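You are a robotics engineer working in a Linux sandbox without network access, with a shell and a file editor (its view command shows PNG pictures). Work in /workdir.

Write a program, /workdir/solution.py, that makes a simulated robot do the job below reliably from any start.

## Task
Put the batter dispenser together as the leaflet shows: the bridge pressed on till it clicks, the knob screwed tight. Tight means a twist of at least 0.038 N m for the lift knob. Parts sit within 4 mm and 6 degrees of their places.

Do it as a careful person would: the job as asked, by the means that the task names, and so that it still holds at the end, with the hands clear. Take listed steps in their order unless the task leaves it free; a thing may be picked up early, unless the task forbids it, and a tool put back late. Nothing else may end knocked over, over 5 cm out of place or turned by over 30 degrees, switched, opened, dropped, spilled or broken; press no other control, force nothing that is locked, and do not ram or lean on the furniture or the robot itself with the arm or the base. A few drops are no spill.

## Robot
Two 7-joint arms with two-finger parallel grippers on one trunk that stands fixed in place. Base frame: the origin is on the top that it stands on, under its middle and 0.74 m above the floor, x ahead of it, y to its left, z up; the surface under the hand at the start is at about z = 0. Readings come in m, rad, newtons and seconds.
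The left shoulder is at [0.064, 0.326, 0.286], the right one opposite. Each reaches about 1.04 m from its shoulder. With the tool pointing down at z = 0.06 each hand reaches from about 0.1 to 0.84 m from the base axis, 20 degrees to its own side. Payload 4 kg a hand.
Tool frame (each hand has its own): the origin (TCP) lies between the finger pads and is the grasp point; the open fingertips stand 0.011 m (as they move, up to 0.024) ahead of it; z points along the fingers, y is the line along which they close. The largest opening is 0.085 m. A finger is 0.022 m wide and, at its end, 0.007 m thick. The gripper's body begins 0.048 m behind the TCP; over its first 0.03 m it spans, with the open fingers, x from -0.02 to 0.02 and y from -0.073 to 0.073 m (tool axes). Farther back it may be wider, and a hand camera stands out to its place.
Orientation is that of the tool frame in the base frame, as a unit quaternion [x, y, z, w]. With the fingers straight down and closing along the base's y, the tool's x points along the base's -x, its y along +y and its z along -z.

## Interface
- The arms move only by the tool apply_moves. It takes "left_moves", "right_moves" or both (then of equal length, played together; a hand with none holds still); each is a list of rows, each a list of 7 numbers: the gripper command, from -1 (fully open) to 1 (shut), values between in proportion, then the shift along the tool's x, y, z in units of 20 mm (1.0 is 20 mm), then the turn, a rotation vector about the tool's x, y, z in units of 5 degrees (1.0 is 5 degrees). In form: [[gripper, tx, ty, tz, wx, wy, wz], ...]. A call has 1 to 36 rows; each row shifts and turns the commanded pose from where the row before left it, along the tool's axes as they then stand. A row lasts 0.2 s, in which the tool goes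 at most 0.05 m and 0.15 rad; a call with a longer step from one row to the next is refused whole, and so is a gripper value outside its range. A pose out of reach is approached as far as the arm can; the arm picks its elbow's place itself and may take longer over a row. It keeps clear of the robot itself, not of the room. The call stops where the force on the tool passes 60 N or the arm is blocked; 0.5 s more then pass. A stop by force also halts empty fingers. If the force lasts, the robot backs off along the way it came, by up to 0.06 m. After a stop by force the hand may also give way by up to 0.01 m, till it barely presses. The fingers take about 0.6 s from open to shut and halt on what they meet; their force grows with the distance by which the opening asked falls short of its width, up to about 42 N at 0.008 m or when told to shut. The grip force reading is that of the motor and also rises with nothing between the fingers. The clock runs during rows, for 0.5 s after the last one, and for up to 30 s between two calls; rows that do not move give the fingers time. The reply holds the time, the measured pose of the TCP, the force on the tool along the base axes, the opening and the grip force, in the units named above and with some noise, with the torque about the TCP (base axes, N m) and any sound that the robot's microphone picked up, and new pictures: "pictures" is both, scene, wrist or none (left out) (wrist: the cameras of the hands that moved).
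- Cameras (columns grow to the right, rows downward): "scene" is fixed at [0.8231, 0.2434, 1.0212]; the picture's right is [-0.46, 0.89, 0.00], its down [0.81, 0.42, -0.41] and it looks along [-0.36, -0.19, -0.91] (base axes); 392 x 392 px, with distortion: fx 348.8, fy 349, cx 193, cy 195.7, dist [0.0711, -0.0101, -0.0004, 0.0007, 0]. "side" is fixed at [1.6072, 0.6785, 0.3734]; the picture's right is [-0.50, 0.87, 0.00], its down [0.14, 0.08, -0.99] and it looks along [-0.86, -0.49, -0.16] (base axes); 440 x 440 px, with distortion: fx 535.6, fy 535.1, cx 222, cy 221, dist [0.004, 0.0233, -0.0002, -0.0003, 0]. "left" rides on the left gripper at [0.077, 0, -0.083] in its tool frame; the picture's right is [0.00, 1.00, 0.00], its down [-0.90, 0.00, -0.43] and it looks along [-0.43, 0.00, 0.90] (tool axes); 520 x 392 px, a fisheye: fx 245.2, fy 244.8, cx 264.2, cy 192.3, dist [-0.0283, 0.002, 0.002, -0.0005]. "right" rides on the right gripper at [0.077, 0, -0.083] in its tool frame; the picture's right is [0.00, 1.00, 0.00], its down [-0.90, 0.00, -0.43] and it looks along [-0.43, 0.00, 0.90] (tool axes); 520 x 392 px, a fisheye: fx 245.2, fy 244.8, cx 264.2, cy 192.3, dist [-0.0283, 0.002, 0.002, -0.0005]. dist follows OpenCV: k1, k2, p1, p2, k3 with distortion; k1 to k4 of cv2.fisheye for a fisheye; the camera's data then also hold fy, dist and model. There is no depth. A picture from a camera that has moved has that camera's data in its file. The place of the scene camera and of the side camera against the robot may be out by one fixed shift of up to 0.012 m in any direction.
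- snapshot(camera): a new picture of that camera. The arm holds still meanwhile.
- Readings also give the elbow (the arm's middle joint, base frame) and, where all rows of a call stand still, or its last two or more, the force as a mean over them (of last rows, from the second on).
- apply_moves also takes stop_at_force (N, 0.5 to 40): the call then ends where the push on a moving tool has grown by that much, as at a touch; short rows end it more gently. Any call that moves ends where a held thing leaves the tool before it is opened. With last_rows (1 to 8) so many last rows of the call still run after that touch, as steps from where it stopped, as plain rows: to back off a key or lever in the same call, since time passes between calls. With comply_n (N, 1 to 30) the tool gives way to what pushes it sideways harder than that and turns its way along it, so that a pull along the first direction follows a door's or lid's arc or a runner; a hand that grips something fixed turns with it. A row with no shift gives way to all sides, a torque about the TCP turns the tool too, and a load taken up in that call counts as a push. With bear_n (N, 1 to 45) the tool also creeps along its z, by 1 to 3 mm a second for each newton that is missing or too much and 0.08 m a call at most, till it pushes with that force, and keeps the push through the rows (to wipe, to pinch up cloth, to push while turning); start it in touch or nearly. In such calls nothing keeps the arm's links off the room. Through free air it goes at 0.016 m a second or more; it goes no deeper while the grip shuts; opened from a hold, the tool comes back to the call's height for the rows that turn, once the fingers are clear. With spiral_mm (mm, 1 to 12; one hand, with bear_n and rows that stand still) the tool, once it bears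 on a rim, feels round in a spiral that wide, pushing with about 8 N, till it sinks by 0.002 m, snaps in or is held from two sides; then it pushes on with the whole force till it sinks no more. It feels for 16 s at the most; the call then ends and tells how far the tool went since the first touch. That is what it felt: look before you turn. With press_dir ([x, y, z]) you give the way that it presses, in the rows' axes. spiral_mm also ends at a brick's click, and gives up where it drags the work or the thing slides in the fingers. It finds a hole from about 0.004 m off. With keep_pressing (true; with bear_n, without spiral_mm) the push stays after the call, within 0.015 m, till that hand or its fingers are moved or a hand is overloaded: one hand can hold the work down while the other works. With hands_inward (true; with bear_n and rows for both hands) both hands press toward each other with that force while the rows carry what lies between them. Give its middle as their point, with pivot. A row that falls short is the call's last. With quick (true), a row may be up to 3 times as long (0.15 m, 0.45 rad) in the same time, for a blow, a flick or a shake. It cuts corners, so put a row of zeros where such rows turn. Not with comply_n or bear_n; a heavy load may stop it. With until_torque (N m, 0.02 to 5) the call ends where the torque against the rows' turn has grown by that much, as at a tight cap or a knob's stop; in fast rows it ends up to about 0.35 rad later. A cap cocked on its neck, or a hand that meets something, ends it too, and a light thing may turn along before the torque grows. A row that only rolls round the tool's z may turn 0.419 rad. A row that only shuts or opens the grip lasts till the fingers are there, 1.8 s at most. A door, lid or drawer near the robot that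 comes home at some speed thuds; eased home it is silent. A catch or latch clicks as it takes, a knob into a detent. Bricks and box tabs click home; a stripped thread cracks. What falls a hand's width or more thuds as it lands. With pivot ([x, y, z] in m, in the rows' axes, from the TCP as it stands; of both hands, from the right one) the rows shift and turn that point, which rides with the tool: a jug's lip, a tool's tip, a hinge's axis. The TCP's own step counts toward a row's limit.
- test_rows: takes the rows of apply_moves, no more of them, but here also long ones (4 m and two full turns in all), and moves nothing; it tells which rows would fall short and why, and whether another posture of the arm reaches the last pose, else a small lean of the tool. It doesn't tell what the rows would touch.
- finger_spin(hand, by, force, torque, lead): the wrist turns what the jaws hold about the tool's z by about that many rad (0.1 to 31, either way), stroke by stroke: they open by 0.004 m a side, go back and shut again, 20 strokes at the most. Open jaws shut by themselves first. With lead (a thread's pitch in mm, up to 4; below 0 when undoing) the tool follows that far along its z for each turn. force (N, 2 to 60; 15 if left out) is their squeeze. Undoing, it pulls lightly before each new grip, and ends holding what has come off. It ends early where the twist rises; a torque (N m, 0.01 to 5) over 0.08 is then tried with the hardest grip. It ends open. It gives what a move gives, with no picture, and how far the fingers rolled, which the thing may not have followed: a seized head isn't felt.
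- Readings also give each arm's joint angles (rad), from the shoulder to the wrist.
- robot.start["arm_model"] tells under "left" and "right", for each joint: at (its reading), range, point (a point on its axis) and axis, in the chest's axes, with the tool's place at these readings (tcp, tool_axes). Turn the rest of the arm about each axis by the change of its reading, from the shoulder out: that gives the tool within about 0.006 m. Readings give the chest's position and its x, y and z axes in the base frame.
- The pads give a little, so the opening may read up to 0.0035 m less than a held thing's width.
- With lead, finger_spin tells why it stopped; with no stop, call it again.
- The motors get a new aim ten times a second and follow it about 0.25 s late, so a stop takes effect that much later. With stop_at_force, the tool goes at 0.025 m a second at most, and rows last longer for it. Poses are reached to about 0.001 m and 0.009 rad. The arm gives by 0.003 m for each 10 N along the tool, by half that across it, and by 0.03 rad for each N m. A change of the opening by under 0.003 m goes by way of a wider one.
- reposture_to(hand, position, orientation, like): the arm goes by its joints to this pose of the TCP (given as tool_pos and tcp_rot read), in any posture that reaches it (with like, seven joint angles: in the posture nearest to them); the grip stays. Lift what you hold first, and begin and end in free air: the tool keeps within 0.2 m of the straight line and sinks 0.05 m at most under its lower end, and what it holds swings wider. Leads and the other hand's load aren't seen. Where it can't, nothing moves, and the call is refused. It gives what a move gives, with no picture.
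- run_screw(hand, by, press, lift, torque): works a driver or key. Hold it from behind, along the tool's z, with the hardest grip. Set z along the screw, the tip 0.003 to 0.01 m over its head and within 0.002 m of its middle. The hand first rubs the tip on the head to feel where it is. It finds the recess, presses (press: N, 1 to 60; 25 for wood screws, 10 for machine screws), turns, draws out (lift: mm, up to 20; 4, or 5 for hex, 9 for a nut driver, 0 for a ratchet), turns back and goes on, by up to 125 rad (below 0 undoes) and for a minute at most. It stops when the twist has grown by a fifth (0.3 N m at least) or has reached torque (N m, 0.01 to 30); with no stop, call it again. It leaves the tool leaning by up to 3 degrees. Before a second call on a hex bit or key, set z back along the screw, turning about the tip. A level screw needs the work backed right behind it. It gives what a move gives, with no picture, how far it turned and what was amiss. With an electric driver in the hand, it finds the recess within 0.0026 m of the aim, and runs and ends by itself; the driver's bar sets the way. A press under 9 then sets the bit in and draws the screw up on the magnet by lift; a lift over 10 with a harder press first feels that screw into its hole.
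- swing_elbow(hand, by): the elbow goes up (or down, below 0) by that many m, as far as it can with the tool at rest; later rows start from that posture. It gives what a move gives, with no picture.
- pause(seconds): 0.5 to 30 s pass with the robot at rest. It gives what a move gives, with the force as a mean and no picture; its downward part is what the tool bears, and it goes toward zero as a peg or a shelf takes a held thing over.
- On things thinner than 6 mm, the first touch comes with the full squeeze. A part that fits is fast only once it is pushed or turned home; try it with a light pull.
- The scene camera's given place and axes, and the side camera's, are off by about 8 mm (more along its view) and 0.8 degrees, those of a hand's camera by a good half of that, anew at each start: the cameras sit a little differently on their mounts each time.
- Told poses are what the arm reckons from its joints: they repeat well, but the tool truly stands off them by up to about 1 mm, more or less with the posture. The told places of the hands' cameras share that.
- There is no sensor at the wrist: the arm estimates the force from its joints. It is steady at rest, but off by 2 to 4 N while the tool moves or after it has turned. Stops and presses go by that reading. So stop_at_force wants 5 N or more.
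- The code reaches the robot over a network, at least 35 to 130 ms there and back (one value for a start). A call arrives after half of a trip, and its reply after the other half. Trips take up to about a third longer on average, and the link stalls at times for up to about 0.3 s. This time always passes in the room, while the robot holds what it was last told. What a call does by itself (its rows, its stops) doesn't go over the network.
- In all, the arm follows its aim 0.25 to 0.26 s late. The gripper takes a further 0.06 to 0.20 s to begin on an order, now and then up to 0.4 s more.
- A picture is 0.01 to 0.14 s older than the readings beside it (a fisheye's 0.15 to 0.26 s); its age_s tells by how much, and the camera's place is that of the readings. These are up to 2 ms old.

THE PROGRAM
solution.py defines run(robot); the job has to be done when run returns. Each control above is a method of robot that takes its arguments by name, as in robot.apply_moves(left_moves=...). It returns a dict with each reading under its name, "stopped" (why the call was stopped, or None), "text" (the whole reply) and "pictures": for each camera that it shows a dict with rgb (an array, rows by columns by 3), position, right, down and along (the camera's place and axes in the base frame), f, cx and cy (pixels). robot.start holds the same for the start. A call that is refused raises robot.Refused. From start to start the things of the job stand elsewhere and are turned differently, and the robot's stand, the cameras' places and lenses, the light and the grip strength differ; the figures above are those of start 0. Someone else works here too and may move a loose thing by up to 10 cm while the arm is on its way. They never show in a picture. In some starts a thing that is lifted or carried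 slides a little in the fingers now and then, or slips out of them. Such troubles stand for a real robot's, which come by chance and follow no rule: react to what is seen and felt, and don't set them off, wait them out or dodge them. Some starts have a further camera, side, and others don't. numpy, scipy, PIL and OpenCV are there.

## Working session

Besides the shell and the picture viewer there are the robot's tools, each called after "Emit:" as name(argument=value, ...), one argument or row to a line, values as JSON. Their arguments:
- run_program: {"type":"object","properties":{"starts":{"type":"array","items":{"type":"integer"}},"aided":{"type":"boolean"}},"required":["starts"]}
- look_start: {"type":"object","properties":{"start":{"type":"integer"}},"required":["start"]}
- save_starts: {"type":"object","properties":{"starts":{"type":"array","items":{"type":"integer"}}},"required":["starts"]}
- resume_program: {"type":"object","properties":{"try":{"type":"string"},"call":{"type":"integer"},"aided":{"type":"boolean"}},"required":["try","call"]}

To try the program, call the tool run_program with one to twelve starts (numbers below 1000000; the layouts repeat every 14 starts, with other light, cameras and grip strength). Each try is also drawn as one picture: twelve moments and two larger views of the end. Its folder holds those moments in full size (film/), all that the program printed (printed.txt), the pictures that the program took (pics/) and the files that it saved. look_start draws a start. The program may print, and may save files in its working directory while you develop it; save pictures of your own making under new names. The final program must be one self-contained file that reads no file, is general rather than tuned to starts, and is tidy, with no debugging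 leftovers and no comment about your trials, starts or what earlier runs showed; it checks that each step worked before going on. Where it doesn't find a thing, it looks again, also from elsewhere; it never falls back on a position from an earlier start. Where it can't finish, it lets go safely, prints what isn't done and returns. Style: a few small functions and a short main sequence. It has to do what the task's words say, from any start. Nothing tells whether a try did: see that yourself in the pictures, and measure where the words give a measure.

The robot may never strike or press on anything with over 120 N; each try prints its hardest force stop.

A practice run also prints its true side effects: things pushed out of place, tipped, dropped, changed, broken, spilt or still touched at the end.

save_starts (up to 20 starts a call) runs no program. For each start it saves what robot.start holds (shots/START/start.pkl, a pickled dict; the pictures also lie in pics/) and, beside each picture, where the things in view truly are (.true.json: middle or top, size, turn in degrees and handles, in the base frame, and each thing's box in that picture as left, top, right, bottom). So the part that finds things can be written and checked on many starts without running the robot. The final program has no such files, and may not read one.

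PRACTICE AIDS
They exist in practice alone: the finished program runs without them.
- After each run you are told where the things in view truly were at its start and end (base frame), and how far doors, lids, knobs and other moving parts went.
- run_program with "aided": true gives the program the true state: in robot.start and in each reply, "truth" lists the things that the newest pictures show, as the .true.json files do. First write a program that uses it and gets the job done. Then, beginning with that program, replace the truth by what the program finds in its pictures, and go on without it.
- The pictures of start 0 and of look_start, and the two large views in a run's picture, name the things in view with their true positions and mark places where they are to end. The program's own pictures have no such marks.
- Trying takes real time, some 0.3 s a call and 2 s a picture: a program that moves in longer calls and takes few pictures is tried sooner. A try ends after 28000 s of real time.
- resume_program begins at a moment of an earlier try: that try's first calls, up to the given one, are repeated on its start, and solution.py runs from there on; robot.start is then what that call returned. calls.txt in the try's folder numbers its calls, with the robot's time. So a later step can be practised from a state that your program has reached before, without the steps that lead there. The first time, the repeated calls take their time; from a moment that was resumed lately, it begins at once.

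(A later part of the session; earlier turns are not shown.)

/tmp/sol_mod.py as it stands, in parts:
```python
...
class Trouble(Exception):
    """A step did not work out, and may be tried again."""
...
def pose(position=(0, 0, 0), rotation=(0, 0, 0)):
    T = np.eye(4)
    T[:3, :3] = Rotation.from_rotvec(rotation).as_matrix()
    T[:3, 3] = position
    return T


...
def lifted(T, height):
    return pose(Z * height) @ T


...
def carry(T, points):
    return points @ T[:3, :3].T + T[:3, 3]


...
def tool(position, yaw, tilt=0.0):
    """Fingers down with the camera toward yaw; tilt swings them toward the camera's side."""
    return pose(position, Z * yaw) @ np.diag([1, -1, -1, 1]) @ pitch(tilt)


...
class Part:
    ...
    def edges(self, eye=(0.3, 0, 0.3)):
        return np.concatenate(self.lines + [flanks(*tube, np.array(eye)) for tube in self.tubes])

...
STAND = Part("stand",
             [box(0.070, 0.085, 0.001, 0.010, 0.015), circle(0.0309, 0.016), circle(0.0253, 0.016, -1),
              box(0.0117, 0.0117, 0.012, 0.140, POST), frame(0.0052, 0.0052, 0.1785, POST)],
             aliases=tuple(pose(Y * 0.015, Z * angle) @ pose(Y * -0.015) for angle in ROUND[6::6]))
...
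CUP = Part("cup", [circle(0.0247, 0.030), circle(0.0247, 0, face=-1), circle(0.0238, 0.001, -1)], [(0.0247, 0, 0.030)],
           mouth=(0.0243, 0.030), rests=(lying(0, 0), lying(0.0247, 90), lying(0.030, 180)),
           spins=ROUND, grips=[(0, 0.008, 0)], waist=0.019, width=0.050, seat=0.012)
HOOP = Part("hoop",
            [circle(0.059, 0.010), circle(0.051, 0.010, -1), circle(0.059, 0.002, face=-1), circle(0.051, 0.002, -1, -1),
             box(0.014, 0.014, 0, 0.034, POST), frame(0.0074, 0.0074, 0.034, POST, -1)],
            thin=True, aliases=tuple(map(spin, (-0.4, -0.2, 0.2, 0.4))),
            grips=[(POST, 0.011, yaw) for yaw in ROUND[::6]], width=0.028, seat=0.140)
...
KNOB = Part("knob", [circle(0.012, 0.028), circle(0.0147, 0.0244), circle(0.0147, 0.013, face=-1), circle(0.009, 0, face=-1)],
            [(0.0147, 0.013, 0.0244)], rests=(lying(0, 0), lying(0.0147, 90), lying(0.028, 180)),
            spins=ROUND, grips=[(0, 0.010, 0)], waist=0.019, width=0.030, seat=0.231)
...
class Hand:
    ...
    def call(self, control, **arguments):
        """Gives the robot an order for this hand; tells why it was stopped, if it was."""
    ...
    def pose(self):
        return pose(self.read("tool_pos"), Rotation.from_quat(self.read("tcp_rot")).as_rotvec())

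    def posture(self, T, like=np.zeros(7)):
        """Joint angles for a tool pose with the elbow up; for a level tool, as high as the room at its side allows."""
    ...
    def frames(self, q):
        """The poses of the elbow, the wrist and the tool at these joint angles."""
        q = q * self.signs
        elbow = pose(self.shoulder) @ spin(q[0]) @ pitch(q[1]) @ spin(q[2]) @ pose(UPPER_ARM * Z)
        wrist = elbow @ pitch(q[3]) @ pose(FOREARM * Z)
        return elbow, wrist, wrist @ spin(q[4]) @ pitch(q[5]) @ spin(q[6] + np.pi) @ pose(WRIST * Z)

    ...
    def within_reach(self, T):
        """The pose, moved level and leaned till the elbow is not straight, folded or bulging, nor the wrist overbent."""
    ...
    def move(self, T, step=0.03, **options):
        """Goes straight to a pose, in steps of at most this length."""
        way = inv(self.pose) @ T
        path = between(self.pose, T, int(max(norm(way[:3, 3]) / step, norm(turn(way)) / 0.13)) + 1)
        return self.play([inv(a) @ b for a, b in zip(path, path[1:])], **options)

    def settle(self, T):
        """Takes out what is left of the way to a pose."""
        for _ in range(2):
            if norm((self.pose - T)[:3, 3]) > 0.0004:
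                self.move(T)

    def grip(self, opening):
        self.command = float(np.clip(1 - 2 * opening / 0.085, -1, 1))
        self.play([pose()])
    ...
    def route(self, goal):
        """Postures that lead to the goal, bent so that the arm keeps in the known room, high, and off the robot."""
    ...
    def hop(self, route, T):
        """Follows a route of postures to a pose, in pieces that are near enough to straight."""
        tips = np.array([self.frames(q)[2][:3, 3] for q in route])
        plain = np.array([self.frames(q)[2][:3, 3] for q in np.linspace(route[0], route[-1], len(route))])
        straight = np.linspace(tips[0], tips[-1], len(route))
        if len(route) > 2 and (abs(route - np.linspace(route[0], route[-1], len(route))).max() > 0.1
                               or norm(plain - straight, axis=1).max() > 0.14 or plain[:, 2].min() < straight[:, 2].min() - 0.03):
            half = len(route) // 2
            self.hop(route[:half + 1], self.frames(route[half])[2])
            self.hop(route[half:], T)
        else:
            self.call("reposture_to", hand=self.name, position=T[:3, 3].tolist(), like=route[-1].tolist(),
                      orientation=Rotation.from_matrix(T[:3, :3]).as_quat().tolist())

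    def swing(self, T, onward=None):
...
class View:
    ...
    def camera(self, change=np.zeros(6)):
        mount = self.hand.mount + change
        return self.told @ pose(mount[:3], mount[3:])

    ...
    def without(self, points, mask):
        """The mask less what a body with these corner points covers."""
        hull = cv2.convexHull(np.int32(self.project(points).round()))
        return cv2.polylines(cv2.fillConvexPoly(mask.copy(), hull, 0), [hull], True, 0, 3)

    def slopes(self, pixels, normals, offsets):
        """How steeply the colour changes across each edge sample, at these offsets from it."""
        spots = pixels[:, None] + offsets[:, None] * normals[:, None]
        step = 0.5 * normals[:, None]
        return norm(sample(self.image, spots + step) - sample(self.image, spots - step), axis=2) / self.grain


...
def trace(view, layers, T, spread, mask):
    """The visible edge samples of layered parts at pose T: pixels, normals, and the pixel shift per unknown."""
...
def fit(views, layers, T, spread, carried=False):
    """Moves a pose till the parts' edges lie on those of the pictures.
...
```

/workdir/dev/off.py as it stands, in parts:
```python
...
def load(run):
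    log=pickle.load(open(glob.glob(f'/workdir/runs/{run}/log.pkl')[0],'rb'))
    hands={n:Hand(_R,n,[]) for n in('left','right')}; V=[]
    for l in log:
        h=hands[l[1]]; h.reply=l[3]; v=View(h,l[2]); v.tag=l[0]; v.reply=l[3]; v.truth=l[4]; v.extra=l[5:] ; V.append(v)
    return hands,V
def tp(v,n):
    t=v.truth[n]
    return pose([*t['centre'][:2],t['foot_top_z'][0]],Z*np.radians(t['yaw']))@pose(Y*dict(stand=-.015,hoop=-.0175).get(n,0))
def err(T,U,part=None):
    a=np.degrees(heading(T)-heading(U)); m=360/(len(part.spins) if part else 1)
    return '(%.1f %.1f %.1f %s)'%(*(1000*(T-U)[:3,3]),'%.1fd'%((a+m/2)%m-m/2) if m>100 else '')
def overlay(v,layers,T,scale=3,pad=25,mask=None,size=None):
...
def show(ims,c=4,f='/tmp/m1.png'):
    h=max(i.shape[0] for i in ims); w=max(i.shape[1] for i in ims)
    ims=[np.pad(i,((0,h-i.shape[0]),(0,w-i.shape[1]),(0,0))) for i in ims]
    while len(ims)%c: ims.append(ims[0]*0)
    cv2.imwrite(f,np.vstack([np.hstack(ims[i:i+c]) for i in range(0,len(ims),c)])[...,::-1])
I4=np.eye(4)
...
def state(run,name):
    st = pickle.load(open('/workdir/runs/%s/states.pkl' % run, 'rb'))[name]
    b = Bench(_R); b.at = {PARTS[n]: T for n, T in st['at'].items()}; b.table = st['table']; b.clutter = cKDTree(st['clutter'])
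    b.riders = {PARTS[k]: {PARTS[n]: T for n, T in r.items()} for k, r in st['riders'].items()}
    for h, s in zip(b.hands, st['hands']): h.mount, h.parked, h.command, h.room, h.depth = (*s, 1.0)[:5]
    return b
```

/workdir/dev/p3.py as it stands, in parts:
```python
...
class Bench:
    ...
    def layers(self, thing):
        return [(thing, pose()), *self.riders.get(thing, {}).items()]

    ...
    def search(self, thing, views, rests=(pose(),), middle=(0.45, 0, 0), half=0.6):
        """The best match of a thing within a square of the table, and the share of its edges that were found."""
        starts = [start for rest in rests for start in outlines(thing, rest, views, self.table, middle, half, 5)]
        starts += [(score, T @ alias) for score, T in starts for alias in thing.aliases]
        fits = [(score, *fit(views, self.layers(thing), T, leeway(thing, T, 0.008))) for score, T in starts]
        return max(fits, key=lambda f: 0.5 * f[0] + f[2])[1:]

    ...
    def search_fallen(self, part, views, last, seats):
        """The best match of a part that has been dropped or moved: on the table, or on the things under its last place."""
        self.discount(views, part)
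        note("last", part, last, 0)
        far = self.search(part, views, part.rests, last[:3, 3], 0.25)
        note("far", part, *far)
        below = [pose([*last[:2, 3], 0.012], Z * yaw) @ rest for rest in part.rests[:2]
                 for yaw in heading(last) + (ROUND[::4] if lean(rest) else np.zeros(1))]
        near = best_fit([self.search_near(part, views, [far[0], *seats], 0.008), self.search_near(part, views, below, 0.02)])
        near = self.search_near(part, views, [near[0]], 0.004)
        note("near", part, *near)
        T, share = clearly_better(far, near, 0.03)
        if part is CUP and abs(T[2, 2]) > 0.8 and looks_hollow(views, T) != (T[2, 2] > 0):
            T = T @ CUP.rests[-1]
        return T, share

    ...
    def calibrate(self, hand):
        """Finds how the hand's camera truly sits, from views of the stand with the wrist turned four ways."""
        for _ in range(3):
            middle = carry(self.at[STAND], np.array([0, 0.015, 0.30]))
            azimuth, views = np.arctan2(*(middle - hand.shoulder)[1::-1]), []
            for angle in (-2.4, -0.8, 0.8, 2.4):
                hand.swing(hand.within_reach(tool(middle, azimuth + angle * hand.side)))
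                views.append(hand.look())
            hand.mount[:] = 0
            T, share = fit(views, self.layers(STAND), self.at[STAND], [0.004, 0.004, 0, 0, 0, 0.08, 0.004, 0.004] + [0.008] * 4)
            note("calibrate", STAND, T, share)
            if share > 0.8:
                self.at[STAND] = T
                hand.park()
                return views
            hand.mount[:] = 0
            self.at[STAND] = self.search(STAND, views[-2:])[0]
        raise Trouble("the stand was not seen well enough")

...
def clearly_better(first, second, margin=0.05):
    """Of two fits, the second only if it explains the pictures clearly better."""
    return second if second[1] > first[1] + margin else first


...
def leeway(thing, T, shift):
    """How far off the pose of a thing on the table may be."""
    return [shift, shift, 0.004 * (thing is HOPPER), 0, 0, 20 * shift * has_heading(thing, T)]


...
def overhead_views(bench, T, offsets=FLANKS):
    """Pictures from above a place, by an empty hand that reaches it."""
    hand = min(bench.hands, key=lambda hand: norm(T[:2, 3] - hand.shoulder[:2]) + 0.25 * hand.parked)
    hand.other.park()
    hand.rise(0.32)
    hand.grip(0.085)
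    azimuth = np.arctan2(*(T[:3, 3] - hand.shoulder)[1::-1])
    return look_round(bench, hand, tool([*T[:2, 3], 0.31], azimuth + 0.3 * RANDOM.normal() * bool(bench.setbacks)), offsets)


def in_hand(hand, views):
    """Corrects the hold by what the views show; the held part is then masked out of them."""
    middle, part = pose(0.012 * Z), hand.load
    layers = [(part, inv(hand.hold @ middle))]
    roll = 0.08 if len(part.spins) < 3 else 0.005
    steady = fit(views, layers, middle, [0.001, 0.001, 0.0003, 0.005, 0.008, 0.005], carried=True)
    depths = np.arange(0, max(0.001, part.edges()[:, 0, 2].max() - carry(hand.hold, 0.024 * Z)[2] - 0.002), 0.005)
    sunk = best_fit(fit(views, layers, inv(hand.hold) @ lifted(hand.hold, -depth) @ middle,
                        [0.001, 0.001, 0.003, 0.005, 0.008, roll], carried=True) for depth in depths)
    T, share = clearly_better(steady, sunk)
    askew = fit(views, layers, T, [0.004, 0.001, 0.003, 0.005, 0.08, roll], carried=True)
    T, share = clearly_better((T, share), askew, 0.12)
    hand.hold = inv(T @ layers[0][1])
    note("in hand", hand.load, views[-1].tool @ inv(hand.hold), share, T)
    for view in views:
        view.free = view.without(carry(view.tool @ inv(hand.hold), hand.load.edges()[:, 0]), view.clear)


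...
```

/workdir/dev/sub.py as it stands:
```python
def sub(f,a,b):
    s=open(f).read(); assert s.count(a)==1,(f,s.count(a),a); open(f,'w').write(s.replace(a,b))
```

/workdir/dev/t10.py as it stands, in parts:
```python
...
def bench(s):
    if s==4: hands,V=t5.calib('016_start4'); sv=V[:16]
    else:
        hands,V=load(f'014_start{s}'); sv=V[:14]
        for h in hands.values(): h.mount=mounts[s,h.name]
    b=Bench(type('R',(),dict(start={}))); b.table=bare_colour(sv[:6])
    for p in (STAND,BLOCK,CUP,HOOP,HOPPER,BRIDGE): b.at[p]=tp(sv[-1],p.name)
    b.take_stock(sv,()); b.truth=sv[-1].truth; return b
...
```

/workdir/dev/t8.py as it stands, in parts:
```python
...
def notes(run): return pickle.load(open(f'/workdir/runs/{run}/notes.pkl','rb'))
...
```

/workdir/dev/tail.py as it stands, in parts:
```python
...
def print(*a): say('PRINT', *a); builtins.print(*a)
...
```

```bash
cd /workdir/dev; cat > t41.py <<'E'
from off import *
import re
np.set_printoptions(precision=2,suppress=True,linewidth=200)
H={n:Hand(_R2,n,[]) for n in('left','right')} if 0 else None
class R: start={}
H={n:Hand(R,n,[]) for n in('left','right')}
ok=[]
for f in sorted(glob.glob('/workdir/runs/0[23]*/trace.pkl')):
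    for n,k,kw,r in pickle.load(open(f,'rb')):
        if k=='reposture_to' and 'like' in kw:
            T=H[kw['hand']].frames(np.array(kw['like']))[2]
            ok.append([*kw['position'],T[2,2],*kw['like'],*(np.array(r[kw['hand']+'_joint angles'])-kw['like'])])
ok=np.array(ok); print(len(ok))
print('accepted, highest tool pitch'); print(ok[np.argsort(-ok[:,3])[:25]])
print('accepted, highest'); print(ok[np.argsort(-ok[:,2])[:12]])
print('accepted, smallest q6'); print(ok[np.argsort(abs(ok[:,9]))[:12]])
print('refused')
for f in sorted(glob.glob('/workdir/runs/0[23]*/dev.txt')):
    for l in open(f):
        if 'REFUSED' in l and 'like' in l:
            a=[np.array(eval(x)) for x in re.findall(r'\[[-0-9., e]+\]',l)]
            h=min(H.values(),key=lambda h:norm(h.frames(a[1])[2][:3,3]-a[0]))
            print(f[14:26],h.name[0],a[0],'%.2f'%h.frames(a[1])[2][2,2],a[1],a[2], 'reach %.2f'%norm(a[0]-h.shoulder))
print('accepted far'); d=np.minimum(norm(ok[:,:3]-[.06,.33,.2857],axis=1),norm(ok[:,:3]-[.06,-.33,.2857],axis=1)); print(np.c_[d,ok[:,:11]][np.argsort(-d)[:10]])
E
python t41.py
```

```text
1665
accepted, highest tool pitch
[[ 0.3  -0.13  1.2   0.81  0.38 -0.16 -0.16  0.82  1.08 -0.09 -0.    0.06  0.    0.04 -0.   -0.01  0.    0.03]
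 [ 0.31 -0.22  1.2   0.79  0.31 -0.24 -0.13  0.84  1.12  0.13 -0.11 -0.01  0.   -0.   -0.01 -0.08 -0.01  0.07]
 [ 0.39  0.29  1.21  0.72  1.31 -0.11  0.78  0.53  0.63  0.33  0.46 -0.08 -0.01 -0.08  0.01 -0.01  0.01  0.01]
 [ 0.44 -0.07  1.04  0.63  0.96  0.11  0.4   1.01  0.91 -0.48  0.22  0.01 -0.01  0.01  0.01  0.   -0.    0.  ]
 [ 0.46  0.37  1.13  0.59  0.14 -0.08  0.01  0.75  0.88  0.38  0.02 -0.06  0.   -0.04 -0.   -0.05 -0.01  0.03]
 [ 0.32 -0.3   1.16  0.54  0.41 -0.23 -0.1   0.56  0.65  0.72 -0.03 -0.02  0.    0.01 -0.   -0.05 -0.01  0.02]
 [ 0.53  0.04  0.99  0.51  0.31  0.13 -0.22  1.04  1.15 -0.35 -0.04  0.01  0.    0.02 -0.01  0.01 -0.   -0.01]
 [ 0.47  0.05  1.    0.51  0.44  0.07 -0.09  1.04  1.3  -0.44 -0.23 -0.02  0.   -0.02 -0.   -0.    0.01  0.  ]
 [ 0.47 -0.23  1.11  0.5   0.42 -0.07 -0.06  0.73  0.81  0.48 -0.18 -0.13  0.   -0.09 -0.   -0.06 -0.01  0.03]
 [ 0.51  0.31  1.09  0.48  0.29 -0.04  0.02  0.76  0.85  0.46 -0.12 -0.13  0.   -0.11  0.   -0.03 -0.02  0.01]
 [ 0.48 -0.02  0.96  0.48  0.22 -0.03 -0.28  1.26  1.09 -0.39 -0.16 -0.02  0.01 -0.02 -0.01  0.   -0.    0.  ]
 [ 0.57  0.17  1.    0.47  0.    0.03  0.02  1.06  1.4  -0.6   0.05 -0.04  0.   -0.04 -0.    0.    0.   -0.  ]
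 [ 0.22 -0.42  1.13  0.43  0.35 -0.33 -0.1   0.41  0.71  1.08 -0.04 -0.02  0.01  0.02 -0.03 -0.05  0.01  0.02]
 [ 0.6   0.09  0.95  0.42  0.19  0.09  0.02  1.08  1.38 -0.49 -0.15 -0.08  0.   -0.09 -0.    0.01  0.   -0.01]
 [ 0.52 -0.19  1.07  0.39  0.36 -0.01 -0.15  0.72  0.71  0.55 -0.04 -0.02  0.   -0.02 -0.   -0.01 -0.    0.01]
 [ 0.48  0.19  1.05  0.37  0.31 -0.12 -0.19  0.87  0.65  0.52 -0.13 -0.01  0.   -0.   -0.   -0.02 -0.01  0.01]
 [ 0.61 -0.09  0.87  0.29  0.28  0.02 -0.03  1.31  1.29 -0.22 -0.15 -0.01 -0.   -0.   -0.    0.   -0.01 -0.  ]
 [ 0.49 -0.04  0.88  0.29  0.22 -0.08 -0.4   1.36  1.43 -0.1  -0.06  0.06  0.01  0.06 -0.01 -0.   -0.    0.01]
 [ 0.59  0.03  0.85  0.27  0.3   0.08 -0.25  1.28  1.05 -0.14 -0.2  -0.    0.01  0.01 -0.01  0.04 -0.01 -0.04]
 [ 0.34  0.37  1.06  0.25  0.24 -0.24 -0.28  0.61  0.92  1.13  0.11 -0.06  0.    0.   -0.   -0.06 -0.02  0.01]
 [ 0.48  0.22  1.    0.25  0.27 -0.16 -0.28  0.95  0.9   0.73 -0.06  0.01  0.01  0.   -0.01 -0.    0.01  0.01]
 [ 0.54 -0.31  0.99  0.23  0.31 -0.09 -0.02  0.92  0.81  0.64 -0.11 -0.01 -0.   -0.    0.   -0.03 -0.01  0.02]
 [ 0.82  0.19  0.76  0.16  0.14  0.38 -0.02  1.07  1.05 -0.09 -0.38  0.01  0.    0.01 -0.    0.05 -0.01 -0.06]
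 [ 0.55 -0.25  0.75  0.16  0.91  0.35  0.    1.15 -0.83 -0.13  0.2  -0.02  0.   -0.03 -0.   -0.05 -0.    0.07]
 [ 0.57 -0.23  0.75  0.15  0.87  0.35  0.01  1.15 -0.8  -0.1   0.21 -0.01  0.   -0.01 -0.   -0.01 -0.    0.01]]
accepted, highest
[[ 0.39  0.29  1.21  0.72  1.31 -0.11  0.78  0.53  0.63  0.33  0.46 -0.08 -0.01 -0.08  0.01 -0.01  0.01  0.01]
 [ 0.3  -0.13  1.2   0.81  0.38 -0.16 -0.16  0.82  1.08 -0.09 -0.    0.06  0.    0.04 -0.   -0.01  0.    0.03]
 [ 0.31 -0.22  1.2   0.79  0.31 -0.24 -0.13  0.84  1.12  0.13 -0.11 -0.01  0.   -0.   -0.01 -0.08 -0.01  0.07]
 [ 0.32 -0.3   1.16  0.54  0.41 -0.23 -0.1   0.56  0.65  0.72 -0.03 -0.02  0.    0.01 -0.   -0.05 -0.01  0.02]
 [ 0.46  0.37  1.13  0.59  0.14 -0.08  0.01  0.75  0.88  0.38  0.02 -0.06  0.   -0.04 -0.   -0.05 -0.01  0.03]
 [ 0.22 -0.42  1.13  0.43  0.35 -0.33 -0.1   0.41  0.71  1.08 -0.04 -0.02  0.01  0.02 -0.03 -0.05  0.01  0.02]
 [ 0.47 -0.23  1.11  0.5   0.42 -0.07 -0.06  0.73  0.81  0.48 -0.18 -0.13  0.   -0.09 -0.   -0.06 -0.01  0.03]
 [ 0.51  0.31  1.09  0.48  0.29 -0.04  0.02  0.76  0.85  0.46 -0.12 -0.13  0.   -0.11  0.   -0.03 -0.02  0.01]
 [ 0.52 -0.19  1.07  0.39  0.36 -0.01 -0.15  0.72  0.71  0.55 -0.04 -0.02  0.   -0.02 -0.   -0.01 -0.    0.01]
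 [ 0.34  0.37  1.06  0.25  0.24 -0.24 -0.28  0.61  0.92  1.13  0.11 -0.06  0.    0.   -0.   -0.06 -0.02  0.01]
 [ 0.48  0.19  1.05  0.37  0.31 -0.12 -0.19  0.87  0.65  0.52 -0.13 -0.01  0.   -0.   -0.   -0.02 -0.01  0.01]
 [ 0.44 -0.07  1.04  0.63  0.96  0.11  0.4   1.01  0.91 -0.48  0.22  0.01 -0.01  0.01  0.01  0.   -0.    0.  ]]
accepted, smallest q6
[[ 0.75 -0.03  0.69  0.    0.38  0.31 -0.04  1.25  0.96  0.   -0.28 -0.04  0.   -0.04 -0.    0.03  0.   -0.01]
 [ 0.75 -0.03  0.69  0.01  0.38  0.31 -0.04  1.25  0.96  0.   -0.28  0.   -0.    0.01  0.    0.03 -0.   -0.03]
 [ 0.55 -0.28  0.65 -0.04  0.92  0.39  0.03  1.22 -0.57  0.01  0.1  -0.01 -0.   -0.01 -0.    0.14  0.01 -0.13]
 [ 0.75 -0.03  0.69  0.    0.37  0.32 -0.05  1.25  0.96  0.01 -0.28 -0.01  0.   -0.01 -0.    0.05  0.   -0.05]
 [ 0.77 -0.02  0.66 -0.02  0.44  0.37  0.04  1.23  0.94 -0.02 -0.2  -0.02 -0.   -0.03 -0.   -0.1   0.01  0.11]
 [ 0.77 -0.02  0.66 -0.02  0.44  0.37  0.04  1.23  0.94 -0.02 -0.2  -0.01 -0.   -0.01 -0.   -0.1   0.01  0.1 ]
 [ 0.54 -0.26  0.7   0.01  0.89  0.33  0.02  1.22 -0.59  0.02  0.17  0.   -0.    0.01  0.   -0.12 -0.    0.12]
 [ 0.76  0.    0.65 -0.04  0.47  0.37  0.05  1.26  0.97 -0.03 -0.21 -0.01  0.   -0.01  0.   -0.1  -0.    0.1 ]
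 [ 0.62 -0.2   0.34 -0.46  0.94  0.57  0.19  1.53 -0.84 -0.06  0.45  0.02 -0.    0.03  0.01  0.09  0.01 -0.1 ]
 [ 0.53  0.27  0.74  0.12  0.93  0.35  0.01  1.15 -0.74 -0.07  0.21 -0.   -0.   -0.   -0.   -0.04  0.    0.04]
 [ 0.82  0.19  0.76  0.16  0.14  0.38 -0.02  1.07  1.05 -0.09 -0.38  0.01  0.    0.01 -0.    0.05 -0.01 -0.06]
 [ 0.3  -0.13  1.2   0.81  0.38 -0.16 -0.16  0.82  1.08 -0.09 -0.    0.06  0.    0.04 -0.   -0.01  0.    0.03]]
refused
027_start28/ l [ 0.31 -0.28  0.32] -0.57 [ 1.57  1.27  0.    0.8   0.92  1.48 -2.11] [ 0.2  -0.07 -0.06  0.48  0.24  1.55 -0.11] reach 0.66
027_start28/ l [ 0.31 -0.28  0.32] -0.57 [ 1.57  1.27  0.    0.8   0.92  1.48 -2.11] [ 0.14  0.07 -0.04  1.17 -0.    1.91 -0.18] reach 0.66
027_start28/ l [ 0.31 -0.28  0.32] -0.57 [ 1.57  1.27  0.    0.8   0.92  1.48 -2.11] [ 0.15  0.11 -0.04  0.98 -0.    2.05 -0.18] reach 0.66
027_start28/ l [ 0.31 -0.28  0.32] -0.57 [ 1.57  1.27  0.    0.8   0.92  1.48 -2.11] [ 0.14  0.07 -0.04  1.16  0.    1.91 -0.18] reach 0.66
027_start28/ l [ 0.31 -0.28  0.32] -0.57 [ 1.57  1.27  0.    0.8   0.92  1.48 -2.11] [ 0.15  0.11 -0.04  0.97  0.    2.05 -0.18] reach 0.66
027_start28/ l [ 0.31 -0.28  0.32] -0.57 [ 1.57  1.27  0.    0.8   0.92  1.48 -2.11] [ 0.14  0.07 -0.04  1.17  0.    1.91 -0.18] reach 0.66
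027_start40/ r [0.29 0.24 0.44] -0.88 [ 0.96  0.78 -0.    0.7  -0.48  1.56  1.36] [ 0.64  0.45 -0.24  1.07  0.69  1.41  2.33] reach 0.63
027_start40/ r [ 0.38 -0.27  0.5 ] -1.00 [ 0.19  0.07 -0.    1.16 -0.    1.91 -0.19] [ 0.64  0.45 -0.24  1.07  0.69  1.41  2.33] reach 0.39
027_start40/ r [ 0.41 -0.1   0.44] -0.88 [ 0.87  0.59 -0.    1.62  0.42  1.26 -2.37] [ 0.64  0.45 -0.24  1.07  0.69  1.41  2.33] reach 0.45
027_start40/ r [ 0.38 -0.27  0.5 ] -1.00 [ 0.19  0.07 -0.    1.16 -0.    1.91 -0.19] [ 0.64  0.45 -0.24  1.07  0.69  1.41  2.33] reach 0.39
027_start40/ r [0.24 0.22 0.44] -0.88 [ 1.    0.86 -0.    0.55 -0.5   1.73  1.52] [ 0.64  0.45 -0.24  1.07  0.69  1.41  2.33] reach 0.60
027_start40/ r [ 0.38 -0.27  0.5 ] -1.00 [ 0.19  0.07 -0.    1.16 -0.    1.91 -0.19] [ 0.64  0.45 -0.24  1.07  0.69  1.41  2.33] reach 0.39
027_start40/ l [0.15 0.13 0.27] -0.00 [ 1.71  0.9   0.    1.76  0.43  2.01 -2.95] [ 0.32 -0.08  0.01  0.5   0.29  1.54 -0.13] reach 0.22
027_start40/ l [0.15 0.13 0.27] -0.00 [ 1.71  0.9   0.    1.76  0.43  2.01 -2.95] [ 0.24  0.07  0.06  1.17  0.    1.91 -0.18] reach 0.22
028_start40/ r [ 0.49 -0.12  0.32] -1.00 [0.44 0.41 0.   1.29 0.   1.44 0.08] [ 0.29 -0.07 -0.    0.49  0.28  1.55 -0.12] reach 0.48
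033_start44/ l [0.72 0.19 0.83] 0.12 [ 0.31  0.19 -0.03  1.09  1.08  0.33 -0.63] [ 0.2  -0.07 -0.06  0.48  0.24  1.55 -0.1 ] reach 0.87
033_start44/ l [0.66 0.22 0.88] 0.11 [ 0.37  0.1  -0.05  1.02  1.01  0.57 -0.52] [ 0.29 -0.22  0.05  0.1   0.26  2.05  0.04] reach 0.85
033_start44/ l [0.72 0.22 0.91] 0.22 [ 0.4   0.26  0.08  0.83  1.03  0.46 -0.58] [ 0.32  0.06  0.2   0.03  0.12  1.85 -0.02] reach 0.92
033_start44/ l [0.68 0.16 0.89] 0.15 [ 0.56  0.2   0.09  0.9   1.04  0.56 -0.59] [ 0.32 -0.04  0.14  0.03  0.18  1.93  0.  ] reach 0.88
033_start44/ l [0.72 0.23 0.89] 0.18 [ 0.36  0.24  0.04  0.86  1.01  0.49 -0.6 ] [ 0.35  0.03  0.17  0.02  0.17  1.86 -0.02] reach 0.90
033_start44/ l [0.68 0.2  0.91] 0.14 [ 0.47  0.2   0.05  0.81  0.91  0.62 -0.56] [ 0.33 -0.05  0.16  0.04  0.17  1.92  0.01] reach 0.89
033_start44/ l [0.74 0.23 0.86] 0.14 [ 0.41  0.28  0.09  0.87  1.04  0.52 -0.62] [ 0.35  0.03  0.21  0.03  0.14  1.85 -0.02] reach 0.90
033_start44/ l [0.63 0.17 0.96] 0.27 [ 0.5   0.1   0.03  0.9   0.99  0.48 -0.56] [ 0.34 -0.05  0.21  0.03  0.13  1.91  0.01] reach 0.90
033_start44/ l [0.74 0.19 0.86] 0.16 [ 0.41  0.28  0.07  0.89  1.02  0.44 -0.58] [ 0.36  0.03  0.21  0.02  0.15  1.84 -0.02] reach 0.90
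033_start44/ l [0.72 0.15 0.86] 0.21 [ 0.4   0.22  0.04  1.03  1.15  0.26 -0.8 ] [ 0.41 -0.08  0.07  0.5   0.31  1.54 -0.13] reach 0.89
033_start44/ l [0.67 0.19 0.93] 0.24 [ 0.42  0.16 -0.02  0.9   1.08  0.49 -0.63] [ 0.3  -0.22  0.07  0.11  0.25  2.04  0.04] reach 0.90
033_start44/ l [0.74 0.21 0.91] 0.25 [ 0.4   0.3   0.07  0.8   1.09  0.43 -0.75] [ 0.36  0.05  0.17  0.03  0.18  1.86 -0.02] reach 0.93
033_start46/ l [0.6  0.23 0.88] 0.04 [ 0.32 -0.03 -0.15  1.07  0.91  0.71 -0.18] [ 0.36 -0.07  0.04  0.49  0.3   1.54 -0.12] reach 0.81
033_start46/ l [0.49 0.1  1.03] 0.51 [ 0.14 -0.11 -0.41  1.11  1.45  0.18  0.08] [ 0.18 -0.24 -0.28  0.61  0.86  1.1   0.12] reach 0.89
033_start49/ r [ 0.56 -0.18  0.99] 0.21 [ 0.45  0.01 -0.07  0.78  0.68  0.67 -0.47] [ 0.36 -0.08  0.04  0.5   0.29  1.54 -0.13] reach 0.88
033_start49/ r [ 0.41 -0.18  1.17] 0.73 [ 0.38 -0.1  -0.07  0.81  1.14  0.1  -0.15] [ 0.32 -0.21  0.02  0.08  0.31  2.06  0.04] reach 0.96
033_start49/ r [ 0.59 -0.06  0.9 ] 0.30 [ 0.29  0.01 -0.2   1.24  0.8   0.03 -0.38] [ 0.35  0.05  0.15  0.02  0.2   1.86 -0.02] reach 0.86
033_start50/ r [ 0.52 -0.17  1.09] 0.65 [ 0.04 -0.02 -0.17  0.97  1.08 -0.2  -0.27] [ 0.41 -0.08  0.08  0.5   0.31  1.54 -0.13] reach 0.94
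accepted far
[[ 0.98  0.39  0.29  1.21  0.72  1.31 -0.11  0.78  0.53  0.63  0.33  0.46]
 [ 0.97  0.3  -0.13  1.2   0.81  0.38 -0.16 -0.16  0.82  1.08 -0.09 -0.  ]
 [ 0.95  0.31 -0.22  1.2   0.79  0.31 -0.24 -0.13  0.84  1.12  0.13 -0.11]
 [ 0.94  0.46  0.37  1.13  0.59  0.14 -0.08  0.01  0.75  0.88  0.38  0.02]
 [ 0.93  0.47 -0.23  1.11  0.5   0.42 -0.07 -0.06  0.73  0.81  0.48 -0.18]
 [ 0.93  0.51  0.31  1.09  0.48  0.29 -0.04  0.02  0.76  0.85  0.46 -0.12]
 [ 0.91  0.52 -0.19  1.07  0.39  0.36 -0.01 -0.15  0.72  0.71  0.55 -0.04]
 [ 0.91  0.32 -0.3   1.16  0.54  0.41 -0.23 -0.1   0.56  0.65  0.72 -0.03]
 [ 0.91  0.82  0.19  0.76  0.16  0.14  0.38 -0.02  1.07  1.05 -0.09 -0.38]
 [ 0.89  0.53  0.04  0.99  0.51  0.31  0.13 -0.22  1.04  1.15 -0.35 -0.04]]
```

```bash
cd /workdir/dev; cat > t42.py <<'E'
from off import *
import re, collections
np.set_printoptions(precision=2,suppress=True,linewidth=200)
L=collections.defaultdict(list)
for f in sorted(glob.glob('/workdir/runs/0[23]*/trace.pkl')):
    s=int(re.search(r'start(\d+)',f)[1])
    for n,k,kw,r in pickle.load(open(f,'rb')):
        if k=='reposture_to' and 'like' in kw and kw['position'][2]>0.74 and abs(kw['position'][2]-0.88)>1e-4: L[s%14].append('%s%s'%(kw['hand'][0],np.array(kw['position'])))
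for l in sorted(L): print(l, ' '.join(L[l]))
E
python t42.py; cd ..; python - <<'E'
from PIL import Image
import glob
ims=[]
for s in (44,46,49,50):
    fs=sorted(glob.glob(f'/workdir/runs/033_start{s}/film/*')); print(s,len(fs),fs[:1],Image.open(fs[0]).size)
    ims.append(Image.open(fs[6]).convert('RGB'))
w,h=ims[0].size
M=Image.new('RGB',(2*w,2*h))
for i,m in enumerate(ims): M.paste(m,(i%2*w,i//2*h))
M.save('/tmp/m1.png')
E
```

```text
0 l[ 0.55 -0.25  0.75]
1 l[0.6  0.09 0.95] l[0.51 0.31 1.09]
4 l[0.34 0.37 1.06] l[0.39 0.29 1.21] l[ 0.44 -0.07  1.04] l[0.57 0.17 1.  ] l[0.46 0.37 1.13]
5 l[ 0.48 -0.02  0.96] l[0.48 0.19 1.05]
6 r[ 0.32 -0.3   1.16] r[ 0.3  -0.13  1.2 ] r[0.53 0.04 0.99] r[ 0.52 -0.19  1.07]
7 r[ 0.47 -0.23  1.11] r[0.47 0.05 1.  ] r[ 0.61 -0.09  0.87] r[ 0.54 -0.31  0.99]
8 r[ 0.22 -0.42  1.13] r[ 0.31 -0.22  1.2 ] r[0.59 0.03 0.85]
9 l[ 0.49 -0.04  0.88] l[0.48 0.22 1.  ]
10 l[0.82 0.19 0.76]
11 l[ 0.57 -0.23  0.75]
12 l[ 0.22 -0.07  0.78] l[0.4  0.02 0.83]
44 12 ['/workdir/runs/033_start44/film/00_0s.png'] (640, 400)
46 12 ['/workdir/runs/033_start46/film/00_0s.png'] (640, 400)
49 12 ['/workdir/runs/033_start49/film/00_0s.png'] (640, 400)
50 12 ['/workdir/runs/033_start50/film/00_0s.png'] (640, 400)
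```

View /tmp/m1.png

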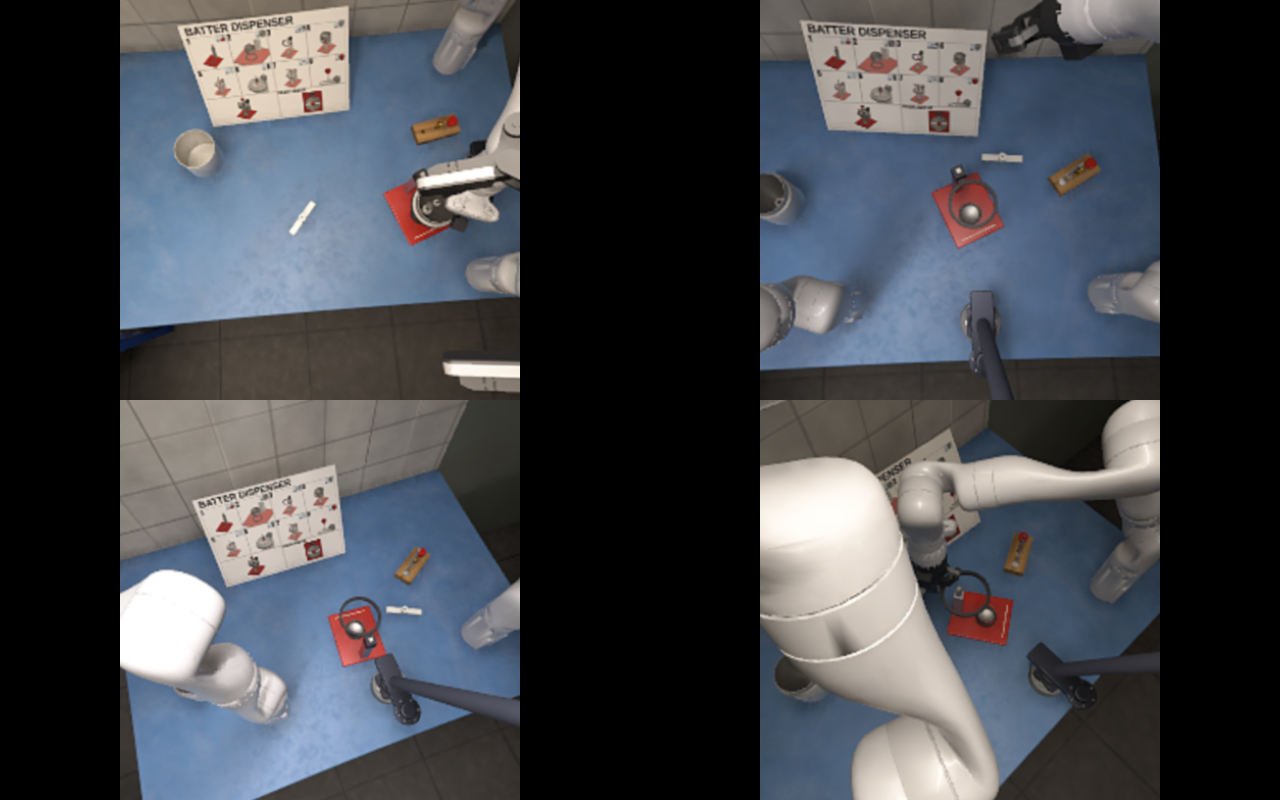

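```bash
cd /workdir/dev; cat > t43.py <<'E'
from off import *
ims=[]
def prep(run,name):
    b=state(run,name); hands,V=load(run)
    for h,g in zip(hands.values(),b.hands): h.mount=g.mount
    return b,V
for run,name,idx in (('033_start53','hoop',(26,27)),('033_start55','hoop',(42,43)),('033_start44','knob',(91,92)),('033_start54','knob',None)):
    b,V=prep(run,name)
    if idx is None:
        n=[x for x in pickle.load(open(f'/workdir/runs/{run}/notes.pkl','rb')) if x[0]=='seat' and x[1]=='knob'][0][2]; idx=(n-1,n)
    for i in idx:
        v=V[i]
        if name=='hoop': ims.append(cv2.resize(v.lens['rgb'],(450,339)))
        else: ims.append(overlay(v,[(KNOB,I4)],tp(v,'knob'),size=450,pad=40)); print(v.hand.name,v.tool[:3,3],v.camera()[:3,3], tp(v,'knob')[:3,3])
show(ims,4)
E
python t43.py
```

```text
left [0.1685 0.0679 0.3197] [0.2119 0.0115 0.3985] [0.207 0.149 0.231]
left [0.2845 0.1743 0.321 ] [0.3293 0.1175 0.399 ] [0.207 0.149 0.231]
left [0.209  0.0897 0.3207] [0.2728 0.0401 0.4041] [0.204 0.227 0.231]
left [0.2844 0.2711 0.32  ] [0.3484 0.2221 0.4038] [0.204 0.227 0.231]
```

View /tmp/m1.png

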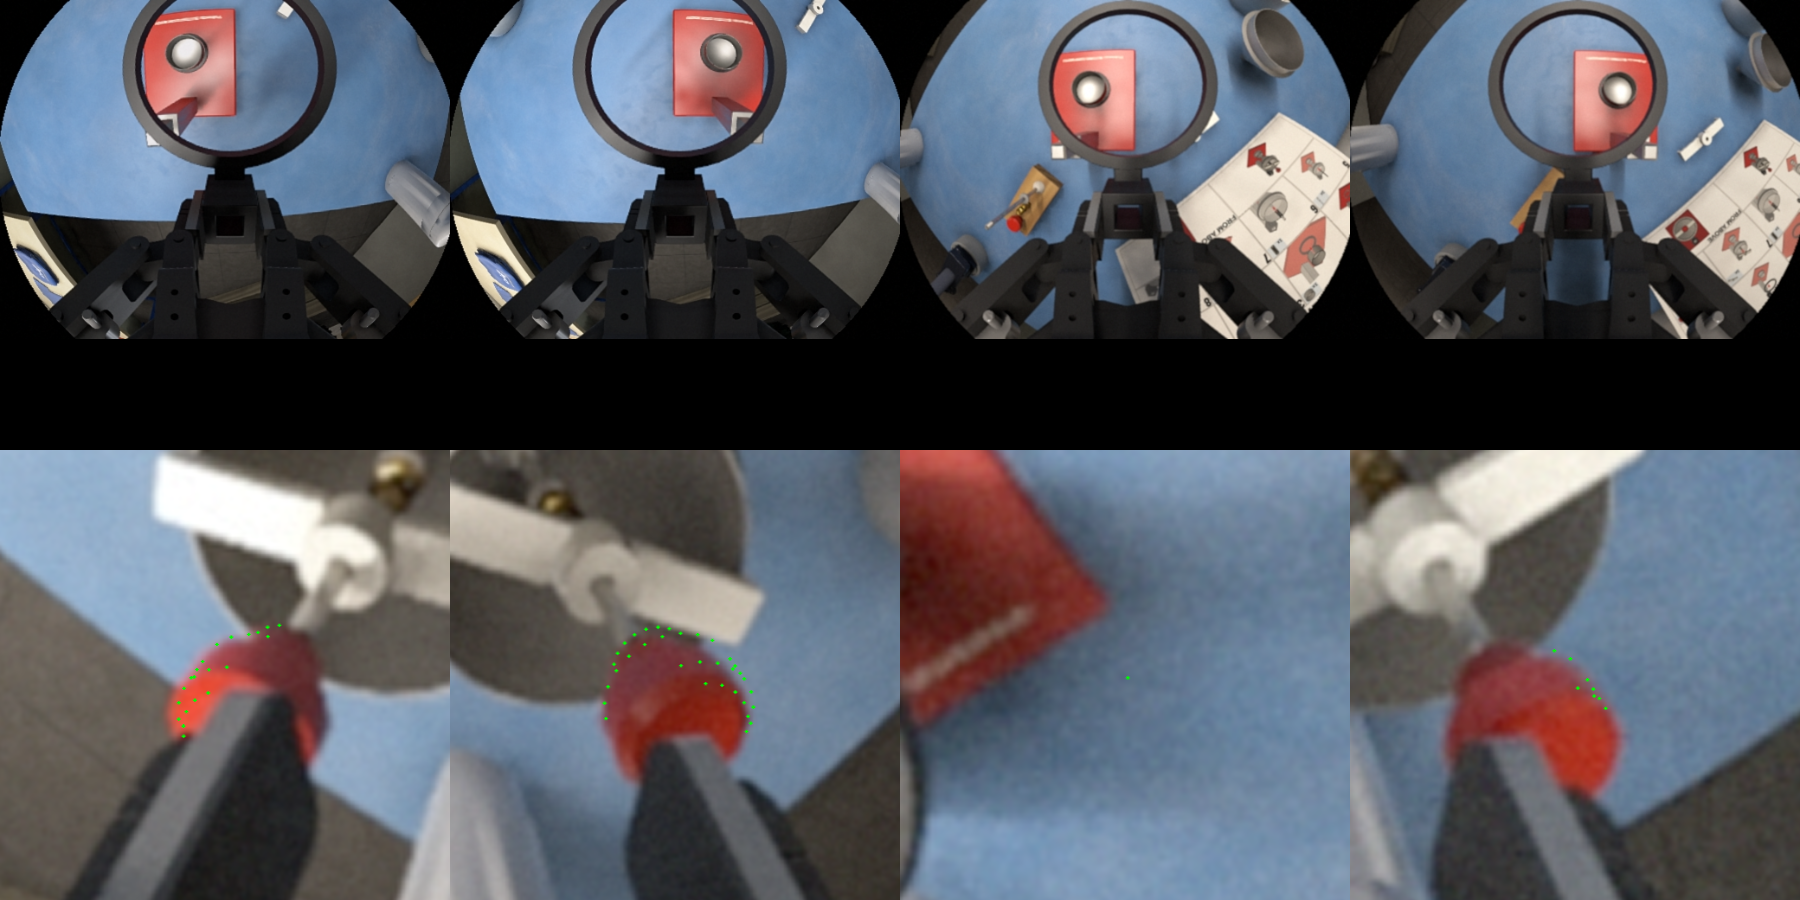

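```bash
cd /workdir/dev; python - <<'E'
from sub import sub
# ring-only mask
sub('p2.py','''    def slopes(self, pixels''','''    def hide(self, part, T):
        """Takes what a held part covers out of the free pixels."""
        points = carry(T, part.edges()[:, 0])
        for piece in cKDTree(points).query_ball_point(points[::2], 0.015) if part.thin else [slice(None)]:
            self.free = self.without(points[piece], self.free)

    def slopes(self, pixels''')
sub('p3.py','''        view.free = view.without(carry(view.tool @ inv(hand.hold), hand.load.edges()[:, 0]), view.clear)
''','''        view.hide(part, view.tool @ inv(hand.hold))
''')
# looking hand
sub('p3.py','''    hand = min(bench.hands, key=lambda hand: norm(T[:2, 3] - hand.shoulder[:2]) + 0.25 * hand.parked)
''','''    def effort(hand):
        distance = norm(T[:2, 3] - hand.shoulder[:2])
        return distance + 10 * max(0, 0.31 - distance) + 0.25 * hand.parked

    hand = min(bench.hands, key=effort)
''')
# swing fallback
sub('p1.py','''        if len(route) > 2 and (abs(route - np.linspace(route[0], route[-1], len(route))).max() > 0.1
                               or norm(plain - straight, axis=1).max() > 0.14 or plain[:, 2].min() < straight[:, 2].min() - 0.03):
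            half = len(route) // 2
            self.hop(route[:half + 1], self.frames(route[half])[2])
            self.hop(route[half:], T)
        else:
            self.call("reposture_to", hand=self.name, position=T[:3, 3].tolist(), like=route[-1].tolist(),
                      orientation=Rotation.from_matrix(T[:3, :3]).as_quat().tolist())
''','''        if (abs(route - np.linspace(route[0], route[-1], len(route))).max() < 0.1
                and norm(plain - straight, axis=1).max() < 0.14 and plain[:, 2].min() > straight[:, 2].min() - 0.03):
            with suppress(self.robot.Refused):
                return self.call("reposture_to", hand=self.name, position=T[:3, 3].tolist(), like=route[-1].tolist(),
                                 orientation=Rotation.from_matrix(T[:3, :3]).as_quat().tolist())
        if len(route) == 2:
            return self.move(T)
        half = len(route) // 2
        self.hop(route[:half + 1], self.frames(route[half])[2])
        return self.hop(route[half:], T)
''')
sub('p1.py','''        for _ in range(3):
            with suppress(self.robot.Refused):
                return self.hop(self.route(self.posture(T, self.posture(T if onward is None else onward))), T)
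            self.move(self.within_reach(lifted(self.pose, 0.05)))
        raise Trouble(f"the {self.name} arm found no way")
''','''        for _ in range(2):
            self.hop(self.route(self.posture(T, self.posture(T if onward is None else onward))), T)
            if abs(self.pose - T).max() < 0.04:
                return
        raise Trouble(f"the {self.name} arm found no way")
''')
# phantoms
sub('p3.py','''        T, share = clearly_better(far, near, 0.03)
''','''        T, share = clearly_better(*((T, share - 0.3 * (self.clutter.query(T[:3, 3])[0] < 0.03)) for T, share in (far, near)), 0.03)
''')
E
cat > t44.py <<'E'
from off import *
import sol_mod
def prep(run,name):
    b=state(run,name); hands,V=load(run)
    for h,g in zip(hands.values(),b.hands): h.mount=g.mount
    return b,V
ims=[]
for run in ('033_start53','033_start55','033_start44','033_start43','033_start54'):
    b,V=prep(run,'hoop'); N=pickle.load(open(f'/workdir/runs/{run}/notes.pkl','rb'))
    for n in N:
        if n[0]=='in hand' and n[1]=='hoop':
            i=n[2]; vs=V[i-1:i+1]; hold=inv(n[3][0])@vs[-1].tool
            for v in vs: v.hide(HOOP,v.tool@inv(hold))
            b.riders[STAND]={CUP:pose(Z*0.012)}
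            T,s=fit(vs,b.layers(STAND),b.at[STAND],leeway(STAND,b.at[STAND],0.003))
            print(run,i,'%.2f'%s,err(T,tp(vs[0],'stand')))
    ims.append(vs[0].lens['rgb']*vs[0].free[...,None])
show(ims,3)
b,V=prep('033_start44','knob')
for p in ((0.393,-0.205),(0.493,-0.207),(0.18,-0.108),(0.488,-0.204),(0.698,-0.2)): print(p,b.clutter.query([*p,0.015])[0])
E
python t44.py
```

```text
033_start53 27 0.93 (-0.2 1.3 0.0 0.4d)
033_start53 29 0.93 (-0.5 1.4 0.0 0.3d)
033_start53 33 0.93 (-0.7 1.2 0.0 0.2d)
033_start55 31 0.93 (-1.7 0.8 0.0 0.8d)
033_start55 33 0.90 (-1.7 0.8 0.0 0.8d)
033_start55 37 0.93 (-1.8 0.8 0.0 0.8d)
033_start55 39 0.93 (-1.6 0.7 0.0 0.8d)
033_start55 43 0.86 (-1.5 0.8 0.0 0.9d)
033_start55 45 0.91 (-1.4 0.7 0.0 0.7d)
033_start55 49 0.88 (-1.1 1.3 0.0 0.7d)
033_start44 39 0.90 (-0.4 0.8 0.0 -0.1d)
033_start43 25 0.86 (0.6 1.4 0.0 -0.2d)
033_start54 25 0.90 (-0.1 -0.2 0.0 0.1d)
(0.393, -0.205) 0.007681145747868067
(0.493, -0.207) 0.006557438524301458
(0.18, -0.108) 0.22932291643008593
(0.488, -0.204) 0.006708203932499869
(0.698, -0.2) 0.005385164807134836
```

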